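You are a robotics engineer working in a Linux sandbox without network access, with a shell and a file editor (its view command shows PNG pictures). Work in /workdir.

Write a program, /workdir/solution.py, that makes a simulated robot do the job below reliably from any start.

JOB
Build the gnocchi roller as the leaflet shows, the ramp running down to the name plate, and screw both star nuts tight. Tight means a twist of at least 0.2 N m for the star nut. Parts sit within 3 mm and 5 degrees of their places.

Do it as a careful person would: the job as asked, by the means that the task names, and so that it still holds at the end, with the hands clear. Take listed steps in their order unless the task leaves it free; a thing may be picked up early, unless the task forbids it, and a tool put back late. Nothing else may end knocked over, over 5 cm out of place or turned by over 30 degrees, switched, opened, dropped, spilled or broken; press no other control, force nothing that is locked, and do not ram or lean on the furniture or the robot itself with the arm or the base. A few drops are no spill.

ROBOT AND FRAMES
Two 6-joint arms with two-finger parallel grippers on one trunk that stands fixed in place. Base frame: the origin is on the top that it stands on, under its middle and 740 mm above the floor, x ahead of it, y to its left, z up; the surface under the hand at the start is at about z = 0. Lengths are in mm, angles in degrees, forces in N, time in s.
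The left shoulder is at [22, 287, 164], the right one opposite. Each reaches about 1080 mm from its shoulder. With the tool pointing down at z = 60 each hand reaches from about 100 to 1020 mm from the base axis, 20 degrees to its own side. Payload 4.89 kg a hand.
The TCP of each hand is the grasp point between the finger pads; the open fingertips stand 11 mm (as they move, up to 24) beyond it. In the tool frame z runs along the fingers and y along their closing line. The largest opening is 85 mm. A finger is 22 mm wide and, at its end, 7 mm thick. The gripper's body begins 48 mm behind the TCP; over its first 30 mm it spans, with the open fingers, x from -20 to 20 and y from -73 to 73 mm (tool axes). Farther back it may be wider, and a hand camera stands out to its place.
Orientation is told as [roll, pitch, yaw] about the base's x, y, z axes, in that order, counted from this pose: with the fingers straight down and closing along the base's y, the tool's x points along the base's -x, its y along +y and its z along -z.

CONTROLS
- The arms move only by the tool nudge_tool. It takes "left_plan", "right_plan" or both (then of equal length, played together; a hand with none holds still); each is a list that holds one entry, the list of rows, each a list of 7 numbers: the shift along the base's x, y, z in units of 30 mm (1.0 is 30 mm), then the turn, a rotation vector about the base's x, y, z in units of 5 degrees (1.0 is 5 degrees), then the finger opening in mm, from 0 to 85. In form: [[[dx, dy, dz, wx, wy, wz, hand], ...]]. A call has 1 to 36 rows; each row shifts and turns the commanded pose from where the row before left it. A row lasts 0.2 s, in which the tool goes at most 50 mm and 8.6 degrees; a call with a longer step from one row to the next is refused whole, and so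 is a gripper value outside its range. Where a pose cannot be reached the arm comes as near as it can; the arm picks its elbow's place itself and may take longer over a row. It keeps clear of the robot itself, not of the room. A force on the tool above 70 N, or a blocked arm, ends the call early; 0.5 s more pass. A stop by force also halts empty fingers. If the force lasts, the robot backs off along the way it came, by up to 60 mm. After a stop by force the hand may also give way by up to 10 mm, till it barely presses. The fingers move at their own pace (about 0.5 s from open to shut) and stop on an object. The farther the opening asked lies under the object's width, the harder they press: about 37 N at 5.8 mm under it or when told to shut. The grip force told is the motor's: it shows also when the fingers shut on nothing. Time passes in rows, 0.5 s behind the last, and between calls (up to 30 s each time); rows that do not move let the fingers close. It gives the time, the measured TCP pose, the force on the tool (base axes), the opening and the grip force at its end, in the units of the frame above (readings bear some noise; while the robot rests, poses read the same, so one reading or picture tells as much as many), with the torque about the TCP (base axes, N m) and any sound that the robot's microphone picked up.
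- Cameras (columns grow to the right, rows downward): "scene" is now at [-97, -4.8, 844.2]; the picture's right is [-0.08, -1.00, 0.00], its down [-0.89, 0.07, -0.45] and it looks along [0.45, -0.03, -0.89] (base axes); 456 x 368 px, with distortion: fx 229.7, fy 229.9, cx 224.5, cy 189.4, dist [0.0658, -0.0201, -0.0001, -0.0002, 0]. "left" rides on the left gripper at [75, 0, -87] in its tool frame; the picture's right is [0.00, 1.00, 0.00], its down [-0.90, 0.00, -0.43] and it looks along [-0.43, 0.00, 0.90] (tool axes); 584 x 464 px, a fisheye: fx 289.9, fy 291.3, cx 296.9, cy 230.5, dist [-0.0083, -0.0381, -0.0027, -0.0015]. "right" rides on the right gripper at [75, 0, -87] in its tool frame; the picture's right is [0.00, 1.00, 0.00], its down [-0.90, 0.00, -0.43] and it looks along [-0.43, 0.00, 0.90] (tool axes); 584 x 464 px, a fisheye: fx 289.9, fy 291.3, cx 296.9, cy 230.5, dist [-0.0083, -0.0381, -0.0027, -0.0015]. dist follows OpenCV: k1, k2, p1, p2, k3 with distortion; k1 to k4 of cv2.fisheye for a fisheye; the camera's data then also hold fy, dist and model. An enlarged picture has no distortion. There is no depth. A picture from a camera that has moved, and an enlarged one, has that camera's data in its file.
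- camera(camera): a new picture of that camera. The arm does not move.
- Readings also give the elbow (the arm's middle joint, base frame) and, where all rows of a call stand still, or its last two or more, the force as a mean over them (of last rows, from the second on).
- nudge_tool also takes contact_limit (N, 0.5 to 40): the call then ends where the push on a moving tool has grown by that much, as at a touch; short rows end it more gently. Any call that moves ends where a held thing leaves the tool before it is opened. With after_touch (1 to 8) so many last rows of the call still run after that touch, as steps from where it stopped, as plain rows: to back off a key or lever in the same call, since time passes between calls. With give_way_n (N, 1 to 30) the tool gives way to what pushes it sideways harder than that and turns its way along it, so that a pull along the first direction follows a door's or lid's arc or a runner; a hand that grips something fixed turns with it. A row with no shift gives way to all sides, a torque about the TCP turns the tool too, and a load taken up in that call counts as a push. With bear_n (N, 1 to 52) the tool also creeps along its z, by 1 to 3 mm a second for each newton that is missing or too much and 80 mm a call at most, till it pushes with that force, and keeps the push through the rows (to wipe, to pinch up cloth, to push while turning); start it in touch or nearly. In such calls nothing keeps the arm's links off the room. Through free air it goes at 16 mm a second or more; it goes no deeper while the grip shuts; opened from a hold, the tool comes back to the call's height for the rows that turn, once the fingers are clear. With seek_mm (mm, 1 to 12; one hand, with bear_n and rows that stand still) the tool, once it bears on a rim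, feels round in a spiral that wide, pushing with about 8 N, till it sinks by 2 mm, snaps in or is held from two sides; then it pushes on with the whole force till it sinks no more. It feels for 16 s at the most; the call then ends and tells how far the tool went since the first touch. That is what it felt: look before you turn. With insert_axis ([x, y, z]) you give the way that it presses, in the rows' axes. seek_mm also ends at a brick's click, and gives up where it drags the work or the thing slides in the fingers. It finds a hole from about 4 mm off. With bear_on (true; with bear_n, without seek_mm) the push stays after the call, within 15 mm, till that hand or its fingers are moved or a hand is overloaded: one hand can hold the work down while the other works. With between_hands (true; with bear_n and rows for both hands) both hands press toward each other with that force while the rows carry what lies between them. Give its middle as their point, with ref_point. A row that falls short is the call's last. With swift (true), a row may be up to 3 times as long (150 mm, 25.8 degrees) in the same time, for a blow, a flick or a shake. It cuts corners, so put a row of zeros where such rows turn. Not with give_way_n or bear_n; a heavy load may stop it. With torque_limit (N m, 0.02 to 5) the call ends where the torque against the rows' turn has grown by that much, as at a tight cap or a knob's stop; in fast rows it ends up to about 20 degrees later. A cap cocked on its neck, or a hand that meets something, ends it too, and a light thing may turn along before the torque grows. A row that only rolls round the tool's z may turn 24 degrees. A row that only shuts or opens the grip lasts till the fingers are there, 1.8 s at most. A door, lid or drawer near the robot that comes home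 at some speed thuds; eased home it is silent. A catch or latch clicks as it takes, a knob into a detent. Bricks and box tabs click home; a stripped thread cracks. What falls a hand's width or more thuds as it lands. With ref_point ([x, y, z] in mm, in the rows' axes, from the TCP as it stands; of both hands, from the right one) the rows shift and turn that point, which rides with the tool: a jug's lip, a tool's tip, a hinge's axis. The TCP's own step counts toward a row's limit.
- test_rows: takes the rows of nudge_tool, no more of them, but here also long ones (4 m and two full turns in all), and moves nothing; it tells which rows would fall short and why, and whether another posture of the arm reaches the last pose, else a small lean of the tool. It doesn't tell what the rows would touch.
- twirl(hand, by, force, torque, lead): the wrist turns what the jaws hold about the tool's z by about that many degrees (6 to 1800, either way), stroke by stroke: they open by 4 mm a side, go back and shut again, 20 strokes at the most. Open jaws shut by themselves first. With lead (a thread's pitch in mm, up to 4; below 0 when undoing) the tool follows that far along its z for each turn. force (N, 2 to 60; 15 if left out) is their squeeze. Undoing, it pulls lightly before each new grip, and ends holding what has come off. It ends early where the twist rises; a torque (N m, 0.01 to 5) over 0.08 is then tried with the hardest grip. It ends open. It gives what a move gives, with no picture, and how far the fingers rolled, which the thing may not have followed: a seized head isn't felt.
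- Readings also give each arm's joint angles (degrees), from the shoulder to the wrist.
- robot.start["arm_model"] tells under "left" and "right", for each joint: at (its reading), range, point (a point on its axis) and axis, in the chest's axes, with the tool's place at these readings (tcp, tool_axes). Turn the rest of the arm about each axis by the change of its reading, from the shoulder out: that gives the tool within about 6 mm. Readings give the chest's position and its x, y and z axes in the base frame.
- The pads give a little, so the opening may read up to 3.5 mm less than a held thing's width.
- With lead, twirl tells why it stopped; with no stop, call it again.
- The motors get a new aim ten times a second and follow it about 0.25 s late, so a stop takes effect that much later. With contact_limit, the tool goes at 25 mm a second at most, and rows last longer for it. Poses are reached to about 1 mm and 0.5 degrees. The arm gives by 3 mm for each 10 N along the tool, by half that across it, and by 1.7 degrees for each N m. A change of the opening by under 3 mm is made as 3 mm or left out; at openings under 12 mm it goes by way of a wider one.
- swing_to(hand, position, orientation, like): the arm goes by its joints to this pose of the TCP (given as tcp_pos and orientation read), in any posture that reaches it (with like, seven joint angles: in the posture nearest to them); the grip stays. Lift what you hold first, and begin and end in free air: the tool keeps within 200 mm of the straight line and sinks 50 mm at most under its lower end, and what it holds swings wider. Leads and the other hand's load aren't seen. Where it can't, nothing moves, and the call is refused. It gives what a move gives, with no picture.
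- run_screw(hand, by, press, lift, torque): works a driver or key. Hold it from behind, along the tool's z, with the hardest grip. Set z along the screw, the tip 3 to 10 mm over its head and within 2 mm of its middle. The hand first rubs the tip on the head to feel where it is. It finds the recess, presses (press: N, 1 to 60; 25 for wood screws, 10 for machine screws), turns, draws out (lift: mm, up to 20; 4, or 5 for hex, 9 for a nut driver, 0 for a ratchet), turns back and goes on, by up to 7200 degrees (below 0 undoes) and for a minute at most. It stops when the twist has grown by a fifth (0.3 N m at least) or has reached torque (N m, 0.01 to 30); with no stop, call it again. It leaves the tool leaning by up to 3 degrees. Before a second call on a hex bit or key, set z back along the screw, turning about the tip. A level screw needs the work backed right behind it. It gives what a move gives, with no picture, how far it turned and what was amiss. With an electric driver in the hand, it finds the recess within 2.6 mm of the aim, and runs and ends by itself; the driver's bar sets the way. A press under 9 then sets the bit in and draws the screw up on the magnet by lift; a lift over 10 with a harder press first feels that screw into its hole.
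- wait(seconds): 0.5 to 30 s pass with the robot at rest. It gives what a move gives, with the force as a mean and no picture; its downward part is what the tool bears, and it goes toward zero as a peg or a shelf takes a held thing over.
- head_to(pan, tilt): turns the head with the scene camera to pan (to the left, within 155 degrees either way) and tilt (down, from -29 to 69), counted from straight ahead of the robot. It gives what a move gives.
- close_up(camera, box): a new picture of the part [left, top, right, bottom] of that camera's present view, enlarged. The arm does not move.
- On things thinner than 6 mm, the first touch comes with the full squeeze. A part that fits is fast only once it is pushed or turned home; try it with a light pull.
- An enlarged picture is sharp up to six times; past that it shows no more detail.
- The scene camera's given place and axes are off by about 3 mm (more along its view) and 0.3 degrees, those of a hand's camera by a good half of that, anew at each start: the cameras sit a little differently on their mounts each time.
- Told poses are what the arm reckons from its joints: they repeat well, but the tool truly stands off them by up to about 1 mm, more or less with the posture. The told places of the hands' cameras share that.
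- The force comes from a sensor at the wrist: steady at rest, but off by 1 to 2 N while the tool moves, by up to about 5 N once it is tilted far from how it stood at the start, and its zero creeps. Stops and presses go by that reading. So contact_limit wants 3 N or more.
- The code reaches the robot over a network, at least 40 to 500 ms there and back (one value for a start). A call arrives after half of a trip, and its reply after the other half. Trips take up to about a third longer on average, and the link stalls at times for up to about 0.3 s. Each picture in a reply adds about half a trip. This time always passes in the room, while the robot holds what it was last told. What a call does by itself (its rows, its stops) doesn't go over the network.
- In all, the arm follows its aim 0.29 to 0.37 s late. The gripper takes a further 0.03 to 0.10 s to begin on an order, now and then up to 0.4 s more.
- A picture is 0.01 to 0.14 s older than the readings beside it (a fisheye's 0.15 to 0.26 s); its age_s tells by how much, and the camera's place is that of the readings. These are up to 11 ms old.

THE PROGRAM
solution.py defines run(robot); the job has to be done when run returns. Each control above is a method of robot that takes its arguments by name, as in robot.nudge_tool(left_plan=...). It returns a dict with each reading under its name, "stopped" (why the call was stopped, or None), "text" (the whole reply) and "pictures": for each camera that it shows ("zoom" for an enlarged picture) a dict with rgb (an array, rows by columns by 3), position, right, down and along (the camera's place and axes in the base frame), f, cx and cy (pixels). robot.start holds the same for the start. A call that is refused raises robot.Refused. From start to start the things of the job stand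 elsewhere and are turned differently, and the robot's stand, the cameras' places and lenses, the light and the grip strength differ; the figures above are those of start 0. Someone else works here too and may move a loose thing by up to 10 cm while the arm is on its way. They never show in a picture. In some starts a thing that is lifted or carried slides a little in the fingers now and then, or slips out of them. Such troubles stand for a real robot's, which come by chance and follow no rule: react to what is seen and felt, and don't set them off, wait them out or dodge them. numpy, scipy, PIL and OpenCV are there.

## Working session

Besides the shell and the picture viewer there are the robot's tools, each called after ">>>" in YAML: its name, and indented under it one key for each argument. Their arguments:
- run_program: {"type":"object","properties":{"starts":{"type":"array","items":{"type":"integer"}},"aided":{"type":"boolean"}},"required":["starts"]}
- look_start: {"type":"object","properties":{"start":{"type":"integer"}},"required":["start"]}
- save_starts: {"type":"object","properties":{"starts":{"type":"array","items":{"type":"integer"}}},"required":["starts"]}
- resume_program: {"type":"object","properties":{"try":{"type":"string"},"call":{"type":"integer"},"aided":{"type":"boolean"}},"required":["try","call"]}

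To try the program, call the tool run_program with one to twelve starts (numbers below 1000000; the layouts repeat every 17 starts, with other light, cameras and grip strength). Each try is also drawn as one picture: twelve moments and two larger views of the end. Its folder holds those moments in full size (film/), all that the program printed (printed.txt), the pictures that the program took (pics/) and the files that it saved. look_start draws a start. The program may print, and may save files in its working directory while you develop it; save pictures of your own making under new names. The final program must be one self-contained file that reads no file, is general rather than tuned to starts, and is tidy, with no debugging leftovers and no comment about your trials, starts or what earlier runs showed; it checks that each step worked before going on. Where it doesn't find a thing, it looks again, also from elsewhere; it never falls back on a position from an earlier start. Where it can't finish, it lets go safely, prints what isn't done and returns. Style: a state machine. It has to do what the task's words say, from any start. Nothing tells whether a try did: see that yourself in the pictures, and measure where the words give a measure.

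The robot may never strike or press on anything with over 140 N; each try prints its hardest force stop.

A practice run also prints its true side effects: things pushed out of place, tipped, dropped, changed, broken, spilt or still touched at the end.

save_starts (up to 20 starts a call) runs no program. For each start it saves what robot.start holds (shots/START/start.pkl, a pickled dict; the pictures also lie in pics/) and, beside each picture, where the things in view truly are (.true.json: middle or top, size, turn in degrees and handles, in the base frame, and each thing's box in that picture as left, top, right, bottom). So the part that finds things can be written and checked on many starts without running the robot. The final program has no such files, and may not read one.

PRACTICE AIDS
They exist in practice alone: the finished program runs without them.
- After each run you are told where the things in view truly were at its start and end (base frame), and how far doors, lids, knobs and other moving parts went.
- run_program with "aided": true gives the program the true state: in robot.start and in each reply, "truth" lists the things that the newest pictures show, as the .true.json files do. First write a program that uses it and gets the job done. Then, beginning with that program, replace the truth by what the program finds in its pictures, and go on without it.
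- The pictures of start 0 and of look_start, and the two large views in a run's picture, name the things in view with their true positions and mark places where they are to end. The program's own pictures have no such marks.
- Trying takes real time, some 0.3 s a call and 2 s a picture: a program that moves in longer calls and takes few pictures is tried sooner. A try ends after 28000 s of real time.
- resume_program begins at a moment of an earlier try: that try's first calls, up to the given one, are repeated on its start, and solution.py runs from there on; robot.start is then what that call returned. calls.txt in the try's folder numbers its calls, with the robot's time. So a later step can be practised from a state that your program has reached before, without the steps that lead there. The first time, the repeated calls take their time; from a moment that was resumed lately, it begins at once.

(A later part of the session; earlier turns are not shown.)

>>> run_program:
  starts: [72,73,74,75,76,77,79,80]

```text
start 72: the program ran to its end; ended at 1198 s after 480 calls; force stops 0; side effects: none; picture: runs/031_start72/film.png
truly, at the start (base frame, mm): gnocchi roller base middle [451.0, 35.0, 61.0], turned 98.0 degrees; ridged ramp middle [390.0, -180.0, 28.0], turned -90.0 degrees; side frame middle [380.0, -325.0, 59.0], turned 90.0 degrees; side frame middle [380.0, -255.0, 59.0], turned 90.0 degrees; plain roller middle [433.0, 224.0, 34.0], turned 176.0 degrees; crank roller middle [474.0, 314.0, 30.0], turned 176.0 degrees; hopper middle [535.0, -285.0, 33.0], turned 90.0 degrees; dough pusher middle [567.0, 216.0, 46.0], turned 86.0 degrees; star nut middle [565.0, -134.0, 21.0], turned 66.0 degrees; star nut middle [569.0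, 359.0, 37.0], turned 86.0 degrees; side frame board middle [450.0, -250.0, 19.0], turned 90.0 degrees; roller board middle [478.0, 291.0, 10.0], turned 86.0 degrees; gnocchi roller leaflet middle [178.0, -64.0, 133.0], turned 90.0 degrees
truly, at the end (base frame, mm): gnocchi roller base middle [451.0, 35.0, 61.0], turned 98.0 degrees; ridged ramp middle [471.0, 38.0, 32.0], turned 98.0 degrees; side frame middle [429.0, 81.0, 63.0], turned 98.0 degrees; side frame middle [443.0, -16.0, 63.0], turned 98.0 degrees; plain roller middle [418.0, 30.0, 85.0], turned 98.0 degrees; crank roller middle [454.0, 61.0, 68.0], turned 98.0 degrees; hopper middle [437.0, 33.0, 122.0], turned 98.0 degrees; dough pusher middle [437.0, 33.0, 141.0], turned 98.0 degrees; star nut middle [429.0, 82.0, 131.0], turned -157.0 degrees; star nut middle [443.0, -15.0, 131.0], turned 12.0 degrees
The ramp is in place.
The first side frame is in place.
The second side frame is in place.
The plain roller is in place.
The crank roller is in place.
The hopper is in place.
The first star nut is in place.
The second star nut is in place.
Setback in CARRY: stopped in row 5 (left hand): the held thing left the tool; the commanded pose is now the measured one
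The dough pusher is in place.
The gnocchi roller is built.

start 73: the program ran to its end; ended at 1168 s after 480 calls; force stops 0; side effects: none; picture: runs/031_start73/film.png
truly, at the start (base frame, mm): gnocchi roller base middle [430.0, 20.0, 61.0], turned 90.0 degrees; ridged ramp middle [392.0, -182.0, 28.0], turned -91.0 degrees; side frame middle [379.0, -327.0, 59.0], turned 89.0 degrees; side frame middle [381.0, -257.0, 59.0], turned 89.0 degrees; plain roller middle [410.0, 220.0, 34.0], turned 180.0 degrees; crank roller middle [445.0, 312.0, 30.0], turned -180.0 degrees; hopper middle [559.0, -241.0, 33.0], turned -96.0 degrees; dough pusher middle [462.0, 151.0, 30.0], turned -171.0 degrees; star nut middle [586.0, -107.0, 11.0], turned -162.0 degrees; star nut middle [535.0, 365.0, 37.0], turned 90.0 degrees; side frame board middle [451.0, -253.0, 19.0], turned 89.0 degrees; roller board middle [450.0, 290.0, 10.0], turned 90.0 degrees; gnocchi roller leaflet middle [179.0, -5.0, 133.0], turned 89.0 degrees
truly, at the end (base frame, mm): gnocchi roller base middle [430.0, 20.0, 61.0], turned 90.0 degrees; ridged ramp middle [450.0, 20.0, 32.0], turned 90.0 degrees; side frame middle [415.0, -28.0, 63.0], turned -90.0 degrees; side frame middle [415.0, 69.0, 63.0], turned -90.0 degrees; plain roller middle [396.0, 20.0, 85.0], turned 90.0 degrees; crank roller middle [437.0, 45.0, 68.0], turned 90.0 degrees; hopper middle [415.0, 20.0, 122.0], turned -90.0 degrees; dough pusher middle [415.0, 20.0, 141.0], turned -90.0 degrees; star nut middle [415.0, 69.0, 131.0], turned 136.0 degrees; star nut middle [415.0, -29.0, 131.0], turned -8.0 degrees
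The ramp is in place.
Setback in CARRY: stopped in row 13 (right hand): the held thing left the tool; the commanded pose is now the measured one
The first side frame does not sit right.
The first side frame is in place.
The second side frame is in place.
The plain roller is in place.
The crank roller is in place.
The hopper is in place.
The first star nut is in place.
The second star nut is in place.
The dough pusher is in place.
The gnocchi roller is built.

start 74: the program ran to its end; ended at 1120 s after 443 calls; force stops 0; side effects: none; picture: runs/031_start74/film.png
truly, at the start (base frame, mm): gnocchi roller base middle [430.0, 20.0, 61.0], turned 90.0 degrees; ridged ramp middle [390.0, -180.0, 28.0], turned -90.0 degrees; side frame middle [380.0, -325.0, 59.0], turned 90.0 degrees; side frame middle [380.0, -255.0, 59.0], turned 90.0 degrees; plain roller middle [392.0, 230.0, 34.0], turned -179.0 degrees; crank roller middle [426.0, 323.0, 30.0], turned -179.0 degrees; hopper middle [545.0, -310.0, 33.0], turned -103.0 degrees; dough pusher middle [518.0, 165.0, 30.0], turned -67.0 degrees; star nut middle [544.0, -151.0, 29.0], turned 170.0 degrees; star nut middle [536.0, 253.0, 29.0], turned -68.0 degrees; side frame board middle [450.0, -250.0, 19.0], turned 90.0 degrees; roller board middle [432.0, 301.0, 10.0], turned 91.0 degrees
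truly, at the end (base frame, mm): gnocchi roller base middle [430.0, 20.0, 61.0], turned 90.0 degrees; ridged ramp middle [449.0, 20.0, 32.0], turned 90.0 degrees; side frame middle [415.0, 68.0, 63.0], turned 90.0 degrees; side frame middle [414.0, -29.0, 63.0], turned 89.0 degrees; plain roller middle [397.0, 19.0, 85.0], turned 90.0 degrees; crank roller middle [437.0, 44.0, 68.0], turned 90.0 degrees; hopper middle [416.0, 19.0, 122.0], turned -90.0 degrees; dough pusher middle [416.0, 19.0, 141.0], turned -90.0 degrees; star nut middle [414.0, -29.0, 131.0], turned -55.0 degrees; star nut middle [415.0, 69.0, 131.0], turned 9.0 degrees
The ramp is in place.
The first side frame is in place.
The second side frame is in place.
The plain roller is in place.
The crank roller is in place.
The hopper is in place.
The first star nut is in place.
The second star nut is in place.
The dough pusher is in place.
The gnocchi roller is built.

start 75: the program ran to its end; ended at 1157 s after 478 calls; force stops 0; side effects: none; picture: runs/031_start75/film.png
truly, at the start (base frame, mm): gnocchi roller base middle [432.0, 30.0, 61.0], turned 91.0 degrees; ridged ramp middle [390.0, -180.0, 28.0], turned -90.0 degrees; side frame middle [380.0, -325.0, 59.0], turned 90.0 degrees; side frame middle [380.0, -255.0, 59.0], turned 90.0 degrees; plain roller middle [426.0, 224.0, 34.0], turned -180.0 degrees; crank roller middle [461.0, 316.0, 30.0], turned -180.0 degrees; hopper middle [567.0, -315.0, 33.0], turned -177.0 degrees; dough pusher middle [530.0, 140.0, 20.0], turned -16.0 degrees; star nut middle [531.0, -144.0, 29.0], turned 158.0 degrees; star nut middle [551.0, 369.0, 37.0], turned 90.0 degrees; side frame board middle [450.0, -250.0,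 19.0], turned 90.0 degrees; roller board middle [466.0, 294.0, 10.0], turned 90.0 degrees; gnocchi roller leaflet middle [183.0, -21.0, 133.0], turned 95.0 degrees
truly, at the end (base frame, mm): gnocchi roller base middle [432.0, 30.0, 61.0], turned 92.0 degrees; ridged ramp middle [452.0, 31.0, 32.0], turned 92.0 degrees; side frame middle [415.0, 79.0, 63.0], turned 92.0 degrees; side frame middle [418.0, -19.0, 63.0], turned 92.0 degrees; plain roller middle [399.0, 29.0, 85.0], turned 92.0 degrees; crank roller middle [438.0, 55.0, 68.0], turned 92.0 degrees; hopper middle [418.0, 29.0, 122.0], turned -88.0 degrees; dough pusher middle [418.0, 29.0, 141.0], turned -88.0 degrees; star nut middle [416.0, 79.0, 131.0], turned -169.0 degrees; star nut middle [418.0, -19.0, 131.0], turned 13.0 degrees
The ramp is in place.
The first side frame is in place.
The second side frame is in place.
The plain roller is in place.
The crank roller is in place.
The hopper is in place.
The first star nut is in place.
The second star nut is in place.
The dough pusher is in place.
The gnocchi roller is built.

start 76: the program ran to its end; ended at 1200 s after 458 calls; force stops 0; side effects: none; picture: runs/031_start76/film.png
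truly, at the start (base frame, mm): gnocchi roller base middle [430.0, 20.0, 61.0], turned 90.0 degrees; ridged ramp middle [390.0, -180.0, 28.0], turned -90.0 degrees; side frame middle [380.0, -325.0, 59.0], turned 90.0 degrees; side frame middle [380.0, -255.0, 59.0], turned 90.0 degrees; plain roller middle [449.0, 228.0, 34.0], turned -179.0 degrees; crank roller middle [482.0, 321.0, 30.0], turned -179.0 degrees; hopper middle [504.0, -330.0, 33.0], turned 138.0 degrees; dough pusher middle [558.0, 151.0, 30.0], turned 0.0 degrees; star nut middle [573.0, -112.0, 11.0], turned 83.0 degrees; star nut middle [421.0, 181.0, 21.0], turned -87.0 degrees; side frame board middle [450.0, -250.0, 19.0], turned 90.0 degrees; roller board middle [488.0, 299.0, 10.0], turned 91.0 degrees; gnocchi roller leaflet middle [184.0, -45.0, 133.0], turned 87.0 degrees
truly, at the end (base frame, mm): gnocchi roller base middle [430.0, 20.0, 61.0], turned 90.0 degrees; ridged ramp middle [450.0, 20.0, 32.0], turned 90.0 degrees; side frame middle [415.0, 68.0, 63.0], turned 90.0 degrees; side frame middle [416.0, -29.0, 63.0], turned 90.0 degrees; plain roller middle [396.0, 19.0, 85.0], turned 90.0 degrees; crank roller middle [437.0, 45.0, 68.0], turned 90.0 degrees; hopper middle [415.0, 20.0, 122.0], turned 90.0 degrees; dough pusher middle [558.0, 151.0, 30.0], turned 0.0 degrees; star nut middle [415.0, -29.0, 131.0], turned 63.0 degrees; star nut middle [419.0, 121.0, 11.0], turned -29.0 degrees
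The ramp is in place.
The first side frame is in place.
The second side frame is in place.
The plain roller is in place.
The crank roller is in place.
The hopper is in place.
The first star nut is in place.
Setback in CARRY: stopped in row 5 (left hand): the held thing left the tool; the commanded pose is now the measured one
Setback in INSPECT: there is no way to handle the star nut
Not done: second star nut, dough pusher

start 77: the program ran to its end; ended at 991 s after 422 calls; force stops 0; side effects: none; picture: runs/031_start77/film.png
truly, at the start (base frame, mm): gnocchi roller base middle [325.0, 0.0, 61.0], turned 135.0 degrees; ridged ramp middle [438.0, -170.0, 28.0], turned -45.0 degrees; side frame middle [534.0, -279.0, 59.0], turned 135.0 degrees; side frame middle [484.0, -230.0, 59.0], turned 135.0 degrees; plain roller middle [130.0, 116.0, 34.0], turned -148.0 degrees; crank roller middle [110.0, 213.0, 30.0], turned -148.0 degrees; hopper middle [624.0, -107.0, 33.0], turned -154.0 degrees; dough pusher middle [184.0, 69.0, 30.0], turned 3.0 degrees; star nut middle [535.0, -61.0, 37.0], turned 135.0 degrees; star nut middle [158.0, 306.0, 37.0], turned 122.0 degrees; side frame board middle [530.0, -177.0, 19.0], turned 135.0 degrees; gnocchi roller leaflet middle [155.0, -237.0, 133.0], turned 130.0 degrees
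truly, at the end (base frame, mm): gnocchi roller base middle [325.0, 0.0, 61.0], turned 135.0 degrees; ridged ramp middle [338.0, 14.0, 32.0], turned 135.0 degrees; side frame middle [279.0, 24.0, 63.0], turned 135.0 degrees; side frame middle [349.0, -45.0, 63.0], turned 135.0 degrees; plain roller middle [301.0, -24.0, 85.0], turned 136.0 degrees; crank roller middle [312.0, 23.0, 68.0], turned 136.0 degrees; hopper middle [315.0, -11.0, 122.0], turned 135.0 degrees; dough pusher middle [315.0, -11.0, 141.0], turned -45.0 degrees; star nut middle [349.0, -45.0, 131.0], turned 121.0 degrees; star nut middle [279.0, 24.0, 131.0], turned 1.0 degrees
The ramp is in place.
The first side frame is in place.
The second side frame is in place.
The plain roller is in place.
The crank roller is in place.
The hopper is in place.
The first star nut is in place.
The second star nut is in place.
The dough pusher is in place.
The gnocchi roller is built.

start 79: the program ran to its end; ended at 377 s after 303 calls; force stops 0; side effects: none; picture: runs/031_start79/film.png
truly, at the start (base frame, mm): gnocchi roller base middle [468.0, 37.0, 61.0], turned 81.0 degrees; ridged ramp middle [390.0, -180.0, 28.0], turned -90.0 degrees; side frame middle [380.0, -325.0, 59.0], turned 90.0 degrees; side frame middle [380.0, -255.0, 59.0], turned 90.0 degrees; plain roller middle [413.0, 219.0, 34.0], turned 178.0 degrees; crank roller middle [451.0, 310.0, 30.0], turned 178.0 degrees; hopper middle [521.0, -296.0, 33.0], turned 34.0 degrees; dough pusher middle [545.0, 179.0, 46.0], turned 62.0 degrees; star nut middle [558.0, -182.0, 29.0], turned 32.0 degrees; star nut middle [544.0, 359.0, 37.0], turned 88.0 degrees; roller board middle [456.0, 287.0, 10.0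], turned 88.0 degrees; side frame board middle [450.0, -250.0, 19.0], turned 90.0 degrees
truly, at the end (base frame, mm): gnocchi roller base middle [468.0, 37.0, 61.0], turned 81.0 degrees; ridged ramp middle [390.0, -180.0, 28.0], turned -90.0 degrees; side frame middle [380.0, -325.0, 59.0], turned 90.0 degrees; side frame middle [380.0, -255.0, 59.0], turned 90.0 degrees; plain roller middle [413.0, 219.0, 34.0], turned 178.0 degrees; crank roller middle [451.0, 310.0, 30.0], turned 178.0 degrees; hopper middle [521.0, -296.0, 33.0], turned 34.0 degrees; dough pusher middle [545.0, 179.0, 46.0], turned 62.0 degrees; star nut middle [558.0, -182.0, 29.0], turned 32.0 degrees; star nut middle [544.0, 359.0, 37.0], turned 88.0 degrees
Setback in CALIBRATE: the base is not where it was
Setback in CALIBRATE: the base is not where it was
Setback in CALIBRATE: the base is not where it was
Setback in CALIBRATE: the base is not where it was
Setback in CALIBRATE: the base is not where it was
Setback in CALIBRATE: the base is not where it was
Setback in CALIBRATE: the base is not where it was
Setback in CALIBRATE: the base is not where it was
Setback in CALIBRATE: the base is not where it was
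Setback in CALIBRATE: the base is not where it was
Setback in CALIBRATE: the base is not where it was
Setback in CALIBRATE: the base is not where it was
Setback in CALIBRATE: the base is not where it was
Setback in CALIBRATE: the base is not where it was
Setback in CALIBRATE: the base is not where it was
Not done: ramp, first side frame, second side frame, plain roller, crank roller, hopper, first star nut, second star nut, dough pusher

start 80: the program ran to its end; ended at 1123 s after 435 calls; force stops 0; side effects: none; picture: runs/031_start80/film.png
truly, at the start (base frame, mm): gnocchi roller base middle [454.0, 31.0, 61.0], turned 91.0 degrees; ridged ramp middle [390.0, -180.0, 28.0], turned -90.0 degrees; side frame middle [380.0, -325.0, 59.0], turned 90.0 degrees; side frame middle [380.0, -255.0, 59.0], turned 90.0 degrees; plain roller middle [425.0, 248.0, 34.0], turned 171.0 degrees; crank roller middle [474.0, 334.0, 30.0], turned 171.0 degrees; hopper middle [516.0, -284.0, 33.0], turned 25.0 degrees; dough pusher middle [559.0, 229.0, 46.0], turned 81.0 degrees; star nut middle [535.0, -172.0, 37.0], turned 90.0 degrees; star nut middle [481.0, 158.0, 11.0], turned 125.0 degrees; side frame board middle [450.0, -250.0, 19.0], turned 90.0 degrees; roller board middle [476.0, 311.0, 10.0], turned 81.0 degrees
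truly, at the end (base frame, mm): gnocchi roller base middle [454.0, 31.0, 61.0], turned 91.0 degrees; ridged ramp middle [474.0, 32.0, 32.0], turned 90.0 degrees; side frame middle [438.0, 80.0, 63.0], turned 91.0 degrees; side frame middle [439.0, -19.0, 63.0], turned 91.0 degrees; plain roller middle [421.0, 31.0, 85.0], turned 91.0 degrees; crank roller middle [460.0, 57.0, 68.0], turned 90.0 degrees; hopper middle [439.0, 32.0, 122.0], turned 91.0 degrees; dough pusher middle [439.0, 31.0, 141.0], turned 91.0 degrees; star nut middle [438.0, 80.0, 131.0], turned 130.0 degrees; star nut middle [439.0, -18.0, 131.0], turned 136.0 degrees
The ramp is in place.
The first side frame is in place.
The second side frame is in place.
The plain roller is in place.
The crank roller is in place.
The hopper is in place.
The first star nut is in place.
The second star nut is in place.
The dough pusher is in place.
The gnocchi roller is built.
```

```bash
cd /workdir && wc -l src/*.py && ls runs/031_start79 | head -50 && head -60 runs/031_start79/log.txt
```

```text
   306 src/a_geom.py
   124 src/b_shapes.py
   131 src/c_arm.py
   339 src/d_view.py
   140 src/e_hand.py
   187 src/f_kinds.py
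   339 src/g_world.py
   330 src/h_plan.py
   598 src/i_job.py
  2494 total
calls.txt
d001_seebase.jpg
d002_seebase.jpg
d003_seebase.jpg
d004_seebase.jpg
d005_seebase.jpg
d006_seebase.jpg
d007_seebase.jpg
d008_seebase.jpg
d009_seebase.jpg
d010_seebase.jpg
d011_seebase.jpg
d012_seebase.jpg
d013_seebase.jpg
d014_seebase.jpg
d015_seebase.jpg
film
film.png
log.txt
pics
printed.txt
snap0000.pkl
snap0013.pkl
snap0020.pkl
snap0033.pkl
snap0040.pkl
snap0053.pkl
snap0060.pkl
snap0073.pkl
snap0080.pkl
snap0093.pkl
snap0100.pkl
snap0113.pkl
snap0120.pkl
snap0133.pkl
snap0140.pkl
snap0153.pkl
snap0160.pkl
snap0173.pkl
snap0180.pkl
snap0193.pkl
snap0200.pkl
snap0213.pkl
snap0220.pkl
snap0233.pkl
snap0240.pkl
snap0253.pkl
snap0260.pkl
snap0273.pkl
snap0280.pkl
START t=0 cpu=1 wall=02:39:53 call~0 ramp
   note leaflet [175.3 -58.2 0.4] tilt0 yaw94 m0.54 
   note base [469.4 35.3 3.9] tilt0 yaw81 m0.83 
CALIBRATE t=8 cpu=8 wall=02:40:18 call~13 ramp
   see d001 base d [0.0 0.0 0.0 0.0 0.0 0.0] m0.13 e0.19 c0.00 s1.00
  SETBACK the base is not where it was
  corr [0.0 0.0 0.0 0.0 0.0 0.0] [0.0 0.0 0.0 0.0 0.0 0.0] [0.0 0.0 0.0 0.0 0.0 0.0] base [471.3 35.5 1.2] tilt1 yaw81
RECOVER t=22 cpu=11 wall=02:40:39 call~20 ramp
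START t=22 cpu=11 wall=02:40:39 call~20 ramp
   note leaflet [175.3 -58.2 0.4] tilt0 yaw94 m0.54 
   note base [469.3 35.3 4.0] tilt0 yaw81 m0.83 
CALIBRATE t=32 cpu=18 wall=02:40:56 call~33 ramp
   see d002 base d [0.0 0.0 0.0 0.0 0.0 0.0] m0.10 e0.14 c0.00 s1.00
  SETBACK the base is not where it was
  corr [0.0 0.0 0.0 0.0 0.0 0.0] [0.0 0.0 0.0 0.0 0.0 0.0] [0.0 0.0 0.0 0.0 0.0 0.0] base [471.8 35.2 0.8] tilt0 yaw81
RECOVER t=45 cpu=21 wall=02:41:15 call~40 ramp
START t=45 cpu=21 wall=02:41:15 call~40 ramp
   note leaflet [175.3 -58.2 0.4] tilt0 yaw94 m0.55 
   note base [469.3 35.3 4.0] tilt0 yaw81 m0.83 
CALIBRATE t=56 cpu=28 wall=02:41:55 call~53 ramp
   see d003 base d [0.0 0.0 0.0 0.0 0.0 0.0] m0.14 e0.20 c0.00 s1.00
  SETBACK the base is not where it was
  corr [0.0 0.0 0.0 0.0 0.0 0.0] [0.0 0.0 0.0 0.0 0.0 0.0] [0.0 0.0 0.0 0.0 0.0 0.0] base [471.2 35.5 1.2] tilt1 yaw81
RECOVER t=69 cpu=32 wall=02:42:22 call~60 ramp
START t=69 cpu=32 wall=02:42:22 call~60 ramp
   note leaflet [175.3 -58.2 0.4] tilt0 yaw94 m0.54 
   note base [469.3 35.3 4.0] tilt0 yaw81 m0.83 
CALIBRATE t=80 cpu=39 wall=02:43:01 call~73 ramp
   see d004 base d [0.0 0.0 0.0 0.0 0.0 0.0] m0.17 e0.24 c0.00 s1.00
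  SETBACK the base is not where it was
  corr [0.0 0.0 0.0 0.0 0.0 0.0] [0.0 0.0 0.0 0.0 0.0 0.0] [0.0 0.0 0.0 0.0 0.0 0.0] base [471.8 35.3 0.8] tilt0 yaw81
RECOVER t=95 cpu=43 wall=02:43:23 call~80 ramp
START t=95 cpu=43 wall=02:43:23 call~80 ramp
   note leaflet [175.3 -58.2 0.4] tilt0 yaw94 m0.55 
   note base [469.3 35.3 3.9] tilt0 yaw81 m0.83 
CALIBRATE t=107 cpu=49 wall=02:43:41 call~93 ramp
   see d005 base d [0.0 0.0 0.0 0.0 0.0 0.0] m0.11 e0.15 c0.00 s1.00
  SETBACK the base is not where it was
  corr [0.0 0.0 0.0 0.0 0.0 0.0] [0.0 0.0 0.0 0.0 0.0 0.0] [0.0 0.0 0.0 0.0 0.0 0.0] base [471.2 35.5 1.2] tilt1 yaw81
RECOVER t=119 cpu=52 wall=02:43:57 call~100 ramp
START t=119 cpu=52 wall=02:43:58 call~100 ramp
   note leaflet [175.3 -58.2 0.4] tilt0 yaw94 m0.55 
   note base [469.3 35.3 3.9] tilt0 yaw81 m0.83 
CALIBRATE t=130 cpu=59 wall=02:44:15 call~113 ramp
   see d006 base d [0.0 0.0 0.0 0.0 0.0 0.0] m0.13 e0.18 c0.00 s1.00
  SETBACK the base is not where it was
  corr [0.0 0.0 0.0 0.0 0.0 0.0] [0.0 0.0 0.0 0.0 0.0 0.0] [0.0 0.0 0.0 0.0 0.0 0.0] base [471.2 35.5 1.2] tilt1 yaw81
RECOVER t=143 cpu=62 wall=02:44:30 call~120 ramp
START t=143 cpu=62 wall=02:44:30 call~120 ramp
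   note leaflet [175.3 -58.2 0.5] tilt0 yaw94 m0.55 
   note base [469.3 35.3 4.0] tilt0 yaw81 m0.83 
CALIBRATE t=155 cpu=68 wall=02:44:48 call~133 ramp
   see d007 base d [0.0 0.0 0.0 0.0 0.0 0.0] m0.14 e0.20 c0.00 s1.00
  SETBACK the base is not where it was
  corr [0.0 0.0 0.0 0.0 0.0 0.0] [0.0 0.0 0.0 0.0 0.0 0.0] [0.0 0.0 0.0 0.0 0.0 0.0] base [471.8 35.2 0.8] tilt0 yaw81
RECOVER t=167 cpu=72 wall=02:45:06 call~140 ramp
START t=167 cpu=72 wall=02:45:06 call~140 ramp
   note leaflet [175.3 -58.2 0.4] tilt0 yaw94 m0.54 
   note base [469.4 35.3 3.9] tilt0 yaw81 m0.83 
CALIBRATE t=178 cpu=79 wall=02:45:27 call~153 ramp
```

```bash
cd /workdir && cat src/a_geom.py src/b_shapes.py src/c_arm.py
```

```text
"""Builds the gnocchi roller: ramp, side frames, rollers, hopper, star nuts and dough pusher.

Parts are found by matching solid models to the camera pictures. Each part is measured in the
fingers and against the base before it is set in. A state machine takes the leaflet's steps.
Lengths are in mm, angles in degrees, forces in N; poses are 4 x 4 matrices in the base frame.
"""
import collections
import copy
import enum
import functools
import heapq
import itertools
import re
from dataclasses import dataclass

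import cv2
import numpy as np
from scipy.ndimage import maximum_filter1d
from scipy.spatial import ConvexHull, cKDTree
from scipy.spatial.transform import Rotation


# ---------------------------------------------------------------- poses

X, Y, UP = np.eye(3)


def shift(x=0.0, y=0.0, z=0.0):
    pose = np.eye(4)
    pose[:3, 3] = x, y, z
    return pose


def turn(vector):
    pose = np.eye(4)
    pose[:3, :3] = Rotation.from_rotvec(vector, degrees=True).as_matrix()
    return pose


def rot_x(angle):
    return turn([angle, 0, 0])


def rot_y(angle):
    return turn([0, angle, 0])


def rot_z(angle):
    return turn([0, 0, angle])


def inv(pose):
    out = np.eye(4)
    out[:3, :3] = pose[:3, :3].T
    out[:3, 3] = -pose[:3, :3].T @ pose[:3, 3]
    return out


def apply(pose, points):
    return np.asarray(points, float) @ pose[:3, :3].T + pose[:3, 3]


def unit(vectors):
    vectors = np.asarray(vectors, float)
    return vectors / (np.linalg.norm(vectors, axis=-1, keepdims=True) + 1e-12)


def rotvec(pose):
    return Rotation.from_matrix(pose[:3, :3]).as_rotvec(degrees=True)


def twist(six):
    """The small motion with shift six[:3] and rotation vector six[3:]."""
    return shift(*six[:3]) @ turn(six[3:])


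def untwist(pose):
    return np.r_[pose[:3, 3], rotvec(pose)]


def heading(vector):
    return float(np.degrees(np.arctan2(vector[1], vector[0])))


def angle_between(a, b):
    return float(np.degrees(np.arccos(np.clip(unit(a) @ unit(b), -1, 1))))


def aligning(a, b):
    """The shortest turn that takes direction a to direction b."""
    return turn(unit(np.cross(a, b)) * angle_between(a, b))


def lifted(pose, height):
    return shift(z=height) @ pose


def backed(pose, distance):
    """A tool pose, drawn back along the fingers."""
    return pose @ shift(z=-distance)


def between(a, b):
    """The distance and the angle from one pose to another."""
    return np.linalg.norm(a[:3, 3] - b[:3, 3]), np.linalg.norm(rotvec(inv(a) @ b))


def levelled(pose):
    """The pose of something that stands flat on the table."""
    return shift(*pose[:2, 3]) @ rot_z(heading(pose[:2, 0]))


# ---------------------------------------------------------------- solid models

def circle(radius, count=24):
    angles = np.arange(count) * 2 * np.pi / count
    return radius * np.c_[np.cos(angles), np.sin(angles)]


def rectangle(x, y):
    return np.array([[-x, -y], [x, -y], [x, y], [-x, y]], float)


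def lattice(half_x, half_y, step):
    """Points (x, y, 0) that cover a rectangle round the origin, row by row."""
    xs, ys = (np.arange(-(half // step), half // step + 1) * step for half in (half_x, half_y))
    return np.stack(np.meshgrid(xs, ys, [0.0], indexing="ij"), -1).reshape(-1, 3)


def level(outline, z):
    return np.c_[outline, np.full(len(outline), float(z))]


Solid = collections.namedtuple("Solid", "normals offsets middle radius corners")


class Hulls:
    """A set of convex solids, for lines of sight and for clearances."""

    def __init__(self, solids=()):
        self.solids = list(solids)

    def add(self, corners):
        planes = ConvexHull(corners).equations
        planes = planes[np.unique(planes.round(4), axis=0, return_index=True)[1]]
        middle = (corners.min(0) + corners.max(0)) / 2
        radius = np.linalg.norm(corners - middle, axis=1).max()
        self.solids.append(Solid(planes[:, :3], planes[:, 3], middle, radius, corners))

    def moved(self, pose):
        out = Hulls()
        for normals, offsets, middle, radius, corners in self.solids:
            normals = normals @ pose[:3, :3].T
            out.solids.append(Solid(normals, offsets - normals @ pose[:3, 3], apply(pose, middle), radius,
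                                    apply(pose, corners)))
        return out

    def __add__(self, other):
        return Hulls(self.solids + other.solids)

    def hides(self, points, eye, margin=-0.2):
        """Which points are hidden from the eye."""
        hidden = np.zeros(len(points), bool)
        sight = eye - points
        length = np.einsum("ij,ij->i", sight, sight)
        for normals, offsets, middle, radius, _ in self.solids:
            share = np.clip(np.einsum("ij,ij->i", middle - points, sight) / length, 0, 1)
            miss = np.linalg.norm(points + share[:, None] * sight - middle, axis=1)
            near = np.flatnonzero((miss < radius + abs(margin)) & ~hidden)
            if len(near):
                height = points[near] @ normals.T + offsets - margin
                slope = sight[near] @ normals.T
                slope[np.abs(slope) < 1e-9] = 1e-9
                cross = -height / slope
                enter = np.where(slope < 0, cross, 0).max(1).clip(0)
                leave = np.where(slope > 0, cross, 1).min(1).clip(None, 1)
                hidden[near] = enter < leave
        return hidden

    def distance(self, points, reach=30.0):
        """Each point's distance to the nearest solid, up to reach and never overrated; below 0 inside."""
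        gap = np.full(len(points), reach)
        x, y, z = np.ascontiguousarray(points.T)
        low, high = points.min(0) - reach, points.max(0) + reach
        for solid in self.solids:
            a, b = solid.corners.min(0), solid.corners.max(0)
            if np.all(a < high) and np.all(b > low):
                a, b = a - reach, b + reach
                near = np.flatnonzero((z < b[2]) & (z > a[2]) & (x < b[0]) & (x > a[0]) & (y < b[1]) & (y > a[1]))
                if len(near):
                    gap[near] = np.minimum(gap[near], (points[near] @ solid.normals.T + solid.offsets).max(1))
        return gap


class Shape:
    """A rigid thing: its edges for matching, its skin for colours, its hulls for clearances."""

    def __init__(self):
        self.hulls = Hulls()
        self.lines = []
        self.faces = []
        self.emphasis = 1.0    # how much the edges that are added next count in a match

    def line(self, a, b, sides=None):
        """An edge; with the two faces' normals it shows only where it is the outline."""
        self.lines.append(np.r_[a, b, np.zeros(6) if sides is None else np.r_[sides[0], sides[1]], self.emphasis])

    def loop(self, corners):
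        for a, b in zip(corners, np.roll(corners, -1, 0)):
            self.line(a, b)

    def loft(self, low, high, colour, place=np.eye(4), smooth=False, rims=(True, True), solid=True):
        """The body between two anticlockwise outlines."""
        low, high = apply(place, low), apply(place, high)
        next_low, next_high = np.roll(low, -1, 0), np.roll(high, -1, 0)
        normals = unit(np.cross(next_low - low + next_high - high, high - low + next_high - next_low))
        for i in range(len(low)):
            self.line(low[i], high[i], (normals[i - 1], normals[i]) if smooth else None)
        for outline, shown in zip((low, high), rims):
            if shown:
                self.loop(outline)
        if solid:
            self.hulls.add(np.r_[low, high])
            for i in range(len(low)):
                self.faces.append((low[i], next_low[i], next_high[i], high[i], colour))
            for outline in (low[::-1], high):
                middle = outline.mean(0)
                self.faces += [(a, b, middle, middle, colour) for a, b in zip(outline, np.roll(outline, -1, 0))]

    def prism(self, outline, z0, z1, colour, place=np.eye(4), **options):
        self.loft(level(outline, z0), level(outline, z1), colour, place, **options)

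    def core(self, outline, z0, z1, colour, place=np.eye(4)):
        """A convex piece of a body whose edges are drawn apart."""
        count = len(self.lines)
        self.prism(outline, z0, z1, colour, place)
        del self.lines[count:]

    def cone(self, r0, r1, z0, z1, colour, place=np.eye(4), rims=(True, True)):
        self.loft(level(circle(r0), z0), level(circle(r1), z1), colour, place, smooth=True, rims=rims)

    def lathe(self, profile, colour):
        """A round, convex body from its (radius, z) pairs; only its outline shows."""
        for (r0, z0), (r1, z1) in zip(profile, profile[1:]):
            self.cone(r0, r1, z0, z1, colour, rims=(False, False))
        slopes = [(0, -1)] + [(z1 - z0, r0 - r1) for (r0, z0), (r1, z1) in zip(profile, profile[1:])] + [(0, 1)]
        for (radius, z), below, above in zip(profile, slopes, slopes[1:]):
            ring = level(circle(radius), z)
            for a, b in zip(ring, np.roll(ring, -1, 0)):
                outward = unit((a + b) * [1, 1, 0])
                self.line(a, b, [unit(out * outward + up * UP) for out, up in (below, above)])

    def bore(self, radius, x, y, z):
        self.loop(level(circle(radius, 16) + [x, y], z))

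    def finish(self, spacing=1.6, skin_spacing=4.0):
        lines = np.array(self.lines)
        lengths = np.linalg.norm(lines[:, 3:6] - lines[:, :3], axis=1) * lines[:, 12]
        counts = np.maximum(1, np.round(lengths / spacing)).astype(int)
        shares = np.concatenate([(np.arange(n) + 0.5) / n for n in counts])
        picked = np.repeat(lines, counts, axis=0)
        self.edge_points = picked[:, :3] + shares[:, None] * (picked[:, 3:6] - picked[:, :3])
        self.edge_ways = unit(picked[:, 3:6] - picked[:, :3])
        self.edge_sides = picked[:, 6:12].reshape(-1, 2, 3)
        self.edge_lengths = np.repeat(lengths / counts, counts)
        quads = np.array([face[:4] for face in self.faces])
        areas = np.cross(quads[:, 2] - quads[:, 0], quads[:, 3] - quads[:, 1]) / 2
        total = np.cumsum(np.linalg.norm(areas, axis=1))
        count = int(total[-1] / skin_spacing ** 2)
        which = np.searchsorted(total, (np.arange(count) + 0.5) * total[-1] / count)
        u, v = (np.arange(count) * 0.7549 % 1)[:, None], (np.arange(count) * 0.5698 % 1)[:, None]
        a, b, c, d = quads[which].transpose(1, 0, 2)
        v = np.where(np.all(c == d, axis=1, keepdims=True), 1 - np.sqrt(v), v)
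        points = (a + u * (b - a)) * (1 - v) + (d + u * (c - d)) * v
        normals = unit(areas[which])
        outside = self.hulls.distance(points + 0.3 * normals) > 0
        self.skin_points, self.skin_normals = points[outside], normals[outside]
        self.skin_colours = np.array([face[4] for face in self.faces])[which][outside]
        self.points = np.r_[self.skin_points, self.edge_points[~self.edge_sides.any(axis=(1, 2))]]
        self.corners = quads.reshape(-1, 3)
        self.corners = self.corners[ConvexHull(self.corners).vertices]
        self.middle = (self.corners.min(0) + self.corners.max(0)) / 2
        self.radius = np.linalg.norm(self.corners - self.middle, axis=1).max()
        return self

    def carrying(self, other, place):
        """This shape with another on it, of whose edges every third point counts."""
        both, few, spin = copy.copy(self), slice(None, None, 3), place[:3, :3].T
        both.hulls = self.hulls + other.hulls.moved(place)
        for name, more in dict(
                points=apply(place, other.points), edge_points=apply(place, other.edge_points[few]),
                edge_ways=other.edge_ways[few] @ spin, edge_sides=other.edge_sides[few] @ spin,
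                edge_lengths=other.edge_lengths[few], skin_points=apply(place, other.skin_points),
                skin_normals=other.skin_normals @ spin, skin_colours=other.skin_colours).items():
            setattr(both, name, np.concatenate([getattr(self, name), more]))
        return both

    def edges_seen(self, eye):
        """Indices of the edge points that show from an eye given in the shape's own frame."""
        facing = np.einsum("ijk,ik->ij", self.edge_sides, eye - self.edge_points)
        shown = np.flatnonzero(facing[:, 0] * facing[:, 1] <= 0)
        return shown[~self.hulls.hides(self.edge_points[shown], eye)]

    def skin_seen(self, eye):
        shown = np.flatnonzero(np.einsum("ij,ij->i", self.skin_normals, unit(eye - self.skin_points)) > 0.25)
        return shown[~self.hulls.hides(self.skin_points[shown], eye)]


# ---------------------------------------------------------------- the things of the job

ALONG_X = rot_y(90)
SIDEWAYS = np.array([[0, 0, 1, 0], [1, 0, 0, 0], [0, 1, 0, 0], [0, 0, 0, 1.0]])
BOARD_TOP, BASE_TOP, ROD_TOP = 16.0, 20.0, 121.0
ROD_X, ROD_Y, SLOT_Y = 49.0, 15.0, 18.5


def base_shape():
    """The name plate is on the side toward -y."""
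    shape = Shape()
    shape.prism(rectangle(80, 75), 0, BASE_TOP, "teal")
    for y in (5, -45):
        shape.bore(4.75, 0, y, BASE_TOP)
    rods = [shift(side * ROD_X, ROD_Y) for side in (-1, 1)]
    for place in rods:
        shape.cone(3, 3, BASE_TOP, 106, "steel", place, rims=(False, True))
        shape.cone(3, 3, 106, ROD_TOP - 1, "steel", place, rims=(False, False))
        shape.cone(3, 2, ROD_TOP - 1, ROD_TOP, "steel", place, rims=(False, True))
    shape.emphasis = 0.2
    for place, x in itertools.product(rods, (-11, 11)):
        shape.prism(rectangle(2, 34) + [x, 0], BASE_TOP, BASE_TOP + 3, "teal", place, rims=(False, True))
    return shape.finish()


def ramp_shape():
    """The low end is toward -y; the pegs hang under z = 0."""
    shape = Shape()
    shape.prism(np.array([(-55, 0), (55, 0), (55, 36), (39, 36), (-55, 8.0)]), -27, 27, "wood", SIDEWAYS)
    for y in (-25, 25):
        shape.cone(4, 4, -12, 0, "steel", shift(y=y), rims=(True, False))
    return shape.finish()


def frame_shape():
    shape = Shape()
    near, far = SLOT_Y - 5.6, SLOT_Y + 5.6
    half = [(45, 0), (38, 85), (far + 2.3, 85), (far, 81), (far, 60), (near, 60), (near, 81), (near - 2.3, 85)]
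    outline = np.array(half + [(-y, z) for y, z in half[::-1]], float)
    shape.prism(outline, -8, 8, "cream", SIDEWAYS, solid=False)
    shape.core(np.array([(-45, 0), (45, 0), (40, 60), (-40, 60.0)]), -8, 8, "cream", SIDEWAYS)
    shape.core(np.r_[[(-near, 59), (near, 59)], outline[6:10]], -8, 8, "cream", SIDEWAYS)
    for place in (SIDEWAYS, rot_z(180) @ SIDEWAYS):
        shape.core(np.r_[[(far, 59), (40, 59)], outline[1:4]], -8, 8, "cream", place)
    shape.bore(3.75, 0, 0, 85)
    return shape.finish()


def roller_shape(crank):
    """The axle runs along x; a crank sits at its +x end and hangs toward -z."""
    shape = Shape()
    shape.cone(17.8, 17.8, -39, 39, "wood", ALONG_X)
    for place, end in ((ALONG_X, 88 if crank else 81), (rot_z(180) @ ALONG_X, 81)):
        shape.cone(5, 5, 39, 60.6, "steel", place, rims=(False, False))
        shape.cone(8.9, 8.9, 60.6, end, "steel", place)
    if crank:
        shape.prism(rectangle(6, 29) + [0, -22.6], 88, 93, "steel", SIDEWAYS)
        place = shift(z=-45.2) @ ALONG_X
        shape.cone(6, 8, 94, 99, "red", place, rims=(False, False))
        shape.cone(8, 8, 99, 128, "red", place, rims=(False, False))
        shape.cone(8, 5.5, 128, 132, "red", place, rims=(False, True))
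    return shape.finish()


def hopper_shape():
    shape = Shape()
    for low, high, outer in ((0, 5, rectangle(63.9, 27.9)), (5, 34, rectangle(25.4, 18.4))):
        inner = rectangle(22, 15)
        shape.prism(outer, low, high, "teal", solid=False)
        for i in range(4):
            shape.core(np.array([outer[i - 1], outer[i], inner[i], inner[i - 1]]), low, high, "teal")
    for z in (0, 34):
        shape.loop(level(rectangle(22, 15), z))
    for x, z in itertools.product((-ROD_X, ROD_X), (0, 5)):
        shape.bore(4.5, x, 0, z)
    return shape.finish()


def nut_shape():
    shape = Shape()
    shape.cone(7.5, 7.5, 0, 28, "steel", rims=(True, False))
    ring = circle(1, 36)
    star = ring * (12.48 + 0.98 * np.cos(6 * np.arctan2(ring[:, 1], ring[:, 0])))[:, None]
    shape.prism(star, 28, 42, "black", smooth=True, solid=False)
    shape.core(circle(11.6), 28, 42, "black")
    return shape.finish(spacing=1.0, skin_spacing=2.5)


def pusher_shape():
    shape = Shape()
    shape.loft(level(rectangle(19.5, 12), 0), level(rectangle(21, 14), 3.2), "brown")
    shape.prism(rectangle(21, 14), 3.2, 29, "brown", rims=(False, False))
    shape.prism(rectangle(27, 19.8), 29, 33.8, "brown")
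    shape.cone(7.6, 7.6, 33.8, 40.6, "brown", rims=(True, False))
    shape.lathe([(7.6, 40.6), (12.2, 47), (11.7, 57.1), (9.2, 60.5)], "brown")
    return shape.finish(skin_spacing=3.0)


def board_shape(pegs=()):
    shape = Shape()
    shape.prism(rectangle(110, 135), 0, BOARD_TOP, "board")
    for x, y in pegs:
        shape.core(circle(3, 8) + [x, y], BOARD_TOP, 38, "board")
    return shape.finish(spacing=4.0, skin_spacing=10.0)


def leaflet_shape():
    """A card that leans toward +y on a foot with two struts."""
    shape = Shape()
    shape.prism(np.array([(-97, 3), (-93, 1), (59, 262), (55, 265.0)]), -210, 210, "paper", SIDEWAYS)
    shape.prism(rectangle(210, 95) + [0, 3], 0, 4, "paper", rims=(False, True))
    for x in (-126, 126):
        shape.core(np.array([(-88, 4), (88, 4), (20, 190.0)]), x - 2, x + 2, "paper", SIDEWAYS)
    return shape.finish(spacing=6.0, skin_spacing=12.0)


def mast_shape():
    shape = Shape()
    shape.cone(52, 52, 0, 20, "black")
    shape.prism(rectangle(45, 26) + [22, 0], 20, 200, "black")
    shape.loft(level(circle(24, 12), 150), level(circle(24, 12) - [140, 0], 760), "black", smooth=True)
    return shape.finish(spacing=15.0, skin_spacing=15.0)


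# ---------------------------------------------------------------- the robot's own shape

HANDS = ("left", "right")
DOWNWARD = rot_y(180)
WIDEST = 85.0
CAMERA_PLACE = np.array([75.0, 0.0, -87.0])
CAMERA_TILT = 25.5
BALL = unit([way for way in itertools.product((-1, 0, 1), repeat=3) if any(way)])


def knuckle(gap):
    """Angle of a finger's inner link, and y and z of its far joint in the tool frame."""
    y = gap / 2 + 7.2
    angle = np.arcsin((y - 12.7) / 57.15)
    return angle, y, 57.15 * np.cos(angle) - 76.5


def fingertip(gap):
    """How far the fingertips stand beyond the TCP."""
    return knuckle(gap)[2] + 43.9


def link_outline(a, b, radius):
    points = np.r_[circle(radius, 8) + a, circle(radius, 8) + b]
    return points[ConvexHull(points).vertices]


@functools.cache
def gripper_shape(gap):
    """The gripper in the tool frame, at an opening in whole mm."""
    shape = Shape()
    angle, y, z = knuckle(gap)
    swing = np.radians(34.8) - angle
    upper, lower = (30.6 + 31.5 * np.cos(swing), -83 + 31.5 * np.sin(swing)), (y + 16.5, z - 6)
    for place in (SIDEWAYS, rot_z(180) @ SIDEWAYS):
        shape.prism(rectangle(3.5, 18.75) + [gap / 2 + 3.5, z + 25.15], -11, 11, "black", place)
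        shape.prism(rectangle(3, 18.5) + [gap / 2 + 10, z + 19], -8.5, 8.5, "black", place)
        for a, b, half in (((y, z), lower, 15), ((12.7, -76.5), (y, z), 19.5), (upper, lower, 15),
                           ((30.6, -83), upper, 7)):
            shape.prism(link_outline(a, b, 6.6), -half, half, "black", place)
    shape.prism(np.array([(-37, -103), (37, -103), (41, -78), (17, -55), (-17, -55), (-41, -78.0)]),
                -19, 19, "black", SIDEWAYS)
    shape.prism(circle(38, 12), -160, -95, "black")
    shape.prism(rectangle(13, 16) + [-43, 0], -120, -82, "black")
    shape.in_view = Hulls(shape.hulls.solids)
    shape.prism(rectangle(19, 17), -60, -48, "black")
    shape.prism(rectangle(13, 13), -26, 0, "black", shift(*CAMERA_PLACE) @ rot_y(-CAMERA_TILT))
    shape.prism(rectangle(22, 6) + [-32, 0], -18, -6, "black", shift(*CAMERA_PLACE) @ rot_y(-CAMERA_TILT))
    shape.finish(spacing=5.0, skin_spacing=7.0)
    return shape


def straight(start, end, step, step_angle, long_way=False):
    """Tool poses along a straight move, both ends included."""
    swing = rotvec(aligning(start[:3, 2], end[:3, 2]))
    spin = rotvec(inv(turn(swing) @ start) @ end)[2]
    spin -= 360 * np.sign(spin) * long_way
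    count = int(max(np.linalg.norm(end[:3, 3] - start[:3, 3]) / step,
                    np.hypot(np.linalg.norm(swing), spin) / step_angle)) + 1
    shares = np.linspace(0, 1, count + 1)[:, None]
    poses = np.tile(np.eye(4), (count + 1, 1, 1))
    poses[:, :3, :3] = (Rotation.from_rotvec(shares * swing, degrees=True).as_matrix() @ start[:3, :3]
                        @ Rotation.from_rotvec(shares * UP * spin, degrees=True).as_matrix())
    poses[:, :3, 3] = start[:3, 3] + shares * (end[:3, 3] - start[:3, 3])
    return poses


class Arm:
    """Where an arm's links lie for a pose of its tool, in the posture that the arm starts in."""

    wrist, hand = 100.0, 242.0

    def __init__(self, model, chest):
        points = np.array(model["point"]) + chest
        across = np.array(model["axis"][1])
        self.root = points[0]
        self.upper, self.fore = (np.linalg.norm(np.cross(points[b] - points[a], across)) for a, b in ((1, 3), (3, 4)))
        self.offset = (points[6] - points[0]) @ across
        self.ranges = np.array(model["range"])

    def posture(self, poses):
        """For each tool pose: the leeway to the arm's limits (1 is ample, 0 none), the wrist's roll, and the
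        links as (from, to, radius)."""
        along = poses[:, :3, 2]
        centre = poses[:, :3, 3] - self.hand * along
        out = centre - self.root
        flat = np.hypot(out[:, 0], out[:, 1])
        bearing = np.arctan2(out[:, 1], out[:, 0]) - np.arcsin(np.clip(self.offset / flat, -1, 1))
        ahead = np.c_[np.cos(bearing), np.sin(bearing), 0 * bearing]
        across = np.cross(UP, ahead)
        stub = unit(np.cross(along, across))
        wrist = centre - self.wrist * stub
        x, z = np.einsum("ij,ij->i", wrist - self.root, ahead), wrist[:, 2] - self.root[2]
        span = np.hypot(x, z)
        bend = np.arccos(np.clip((span ** 2 - self.upper ** 2 - self.fore ** 2) / (2 * self.upper * self.fore), -1, 1))
        lean = np.arctan2(x, z) - np.arctan2(self.fore * np.sin(bend), self.upper + self.fore * np.cos(bend))
        pitch = np.degrees(lean + bend - np.arctan2(-stub[:, 2], np.einsum("ij,ij->i", stub, ahead)))
        roll = np.degrees(np.arctan2(np.einsum("ij,ij->i", poses[:, :3, 0], np.cross(along, stub)),
                                     -np.einsum("ij,ij->i", poses[:, :3, 0], stub)))
        leeway = np.minimum((flat - abs(self.offset)) / 40, (1 - np.abs(np.einsum("ij,ij->i", along, across))) / 0.07)
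        lean_angle, bend_angle = np.degrees([lean, bend])
        for joint, angle, spare in ((1, lean_angle, 20), (3, bend_angle, 12), (4, pitch, 10), (6, roll, 12)):
            low, high = self.ranges[joint]
            leeway = np.minimum(leeway, np.minimum(angle - low, high - angle) / spare)
        side = np.sign(self.offset) * across
        root = np.tile(self.root, (len(poses), 1))
        elbow = root + self.upper * (np.sin(lean)[:, None] * ahead + np.cos(lean)[:, None] * UP)
        links = [(root + 38 * side, root + 158 * side, 60), (root + 138 * side, elbow + 138 * side, 50),
                 (elbow + 27 * side, elbow + 147 * side, 56), (elbow + 7 * side, wrist - 127 * side, 40),
                 (wrist - 147 * side, wrist, 42), (wrist - 10 * stub, centre, 42),
                 (centre - 20 * along, centre + 70 * along, 42)]
        return leeway, roll, links

    def balls(self, poses):
        """Leeway, roll, and the links as rows of balls: centres (pose, ball, 3) and radii."""
        leeway, roll, links = self.posture(poses)
        centres, radii = [], []
        for a, b, radius in links:
            count = int(np.linalg.norm(b[0] - a[0]) / 25) + 2
            centres.append(a[:, None] + np.linspace(0, 1, count)[:, None] * (b - a)[:, None])
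            radii += [radius] * count
        return leeway, roll, np.concatenate(centres, 1), np.array(radii, float)

    def sweep(self, start, end, step, step_angle):
        """Tool poses along a straight move, rolling the way round that the wrist allows."""
        poses = straight(start, end, step, step_angle)
        if np.abs(np.diff(self.posture(poses)[1])).max() > 180:
            return straight(start, end, step, step_angle, long_way=True)
        return poses
```

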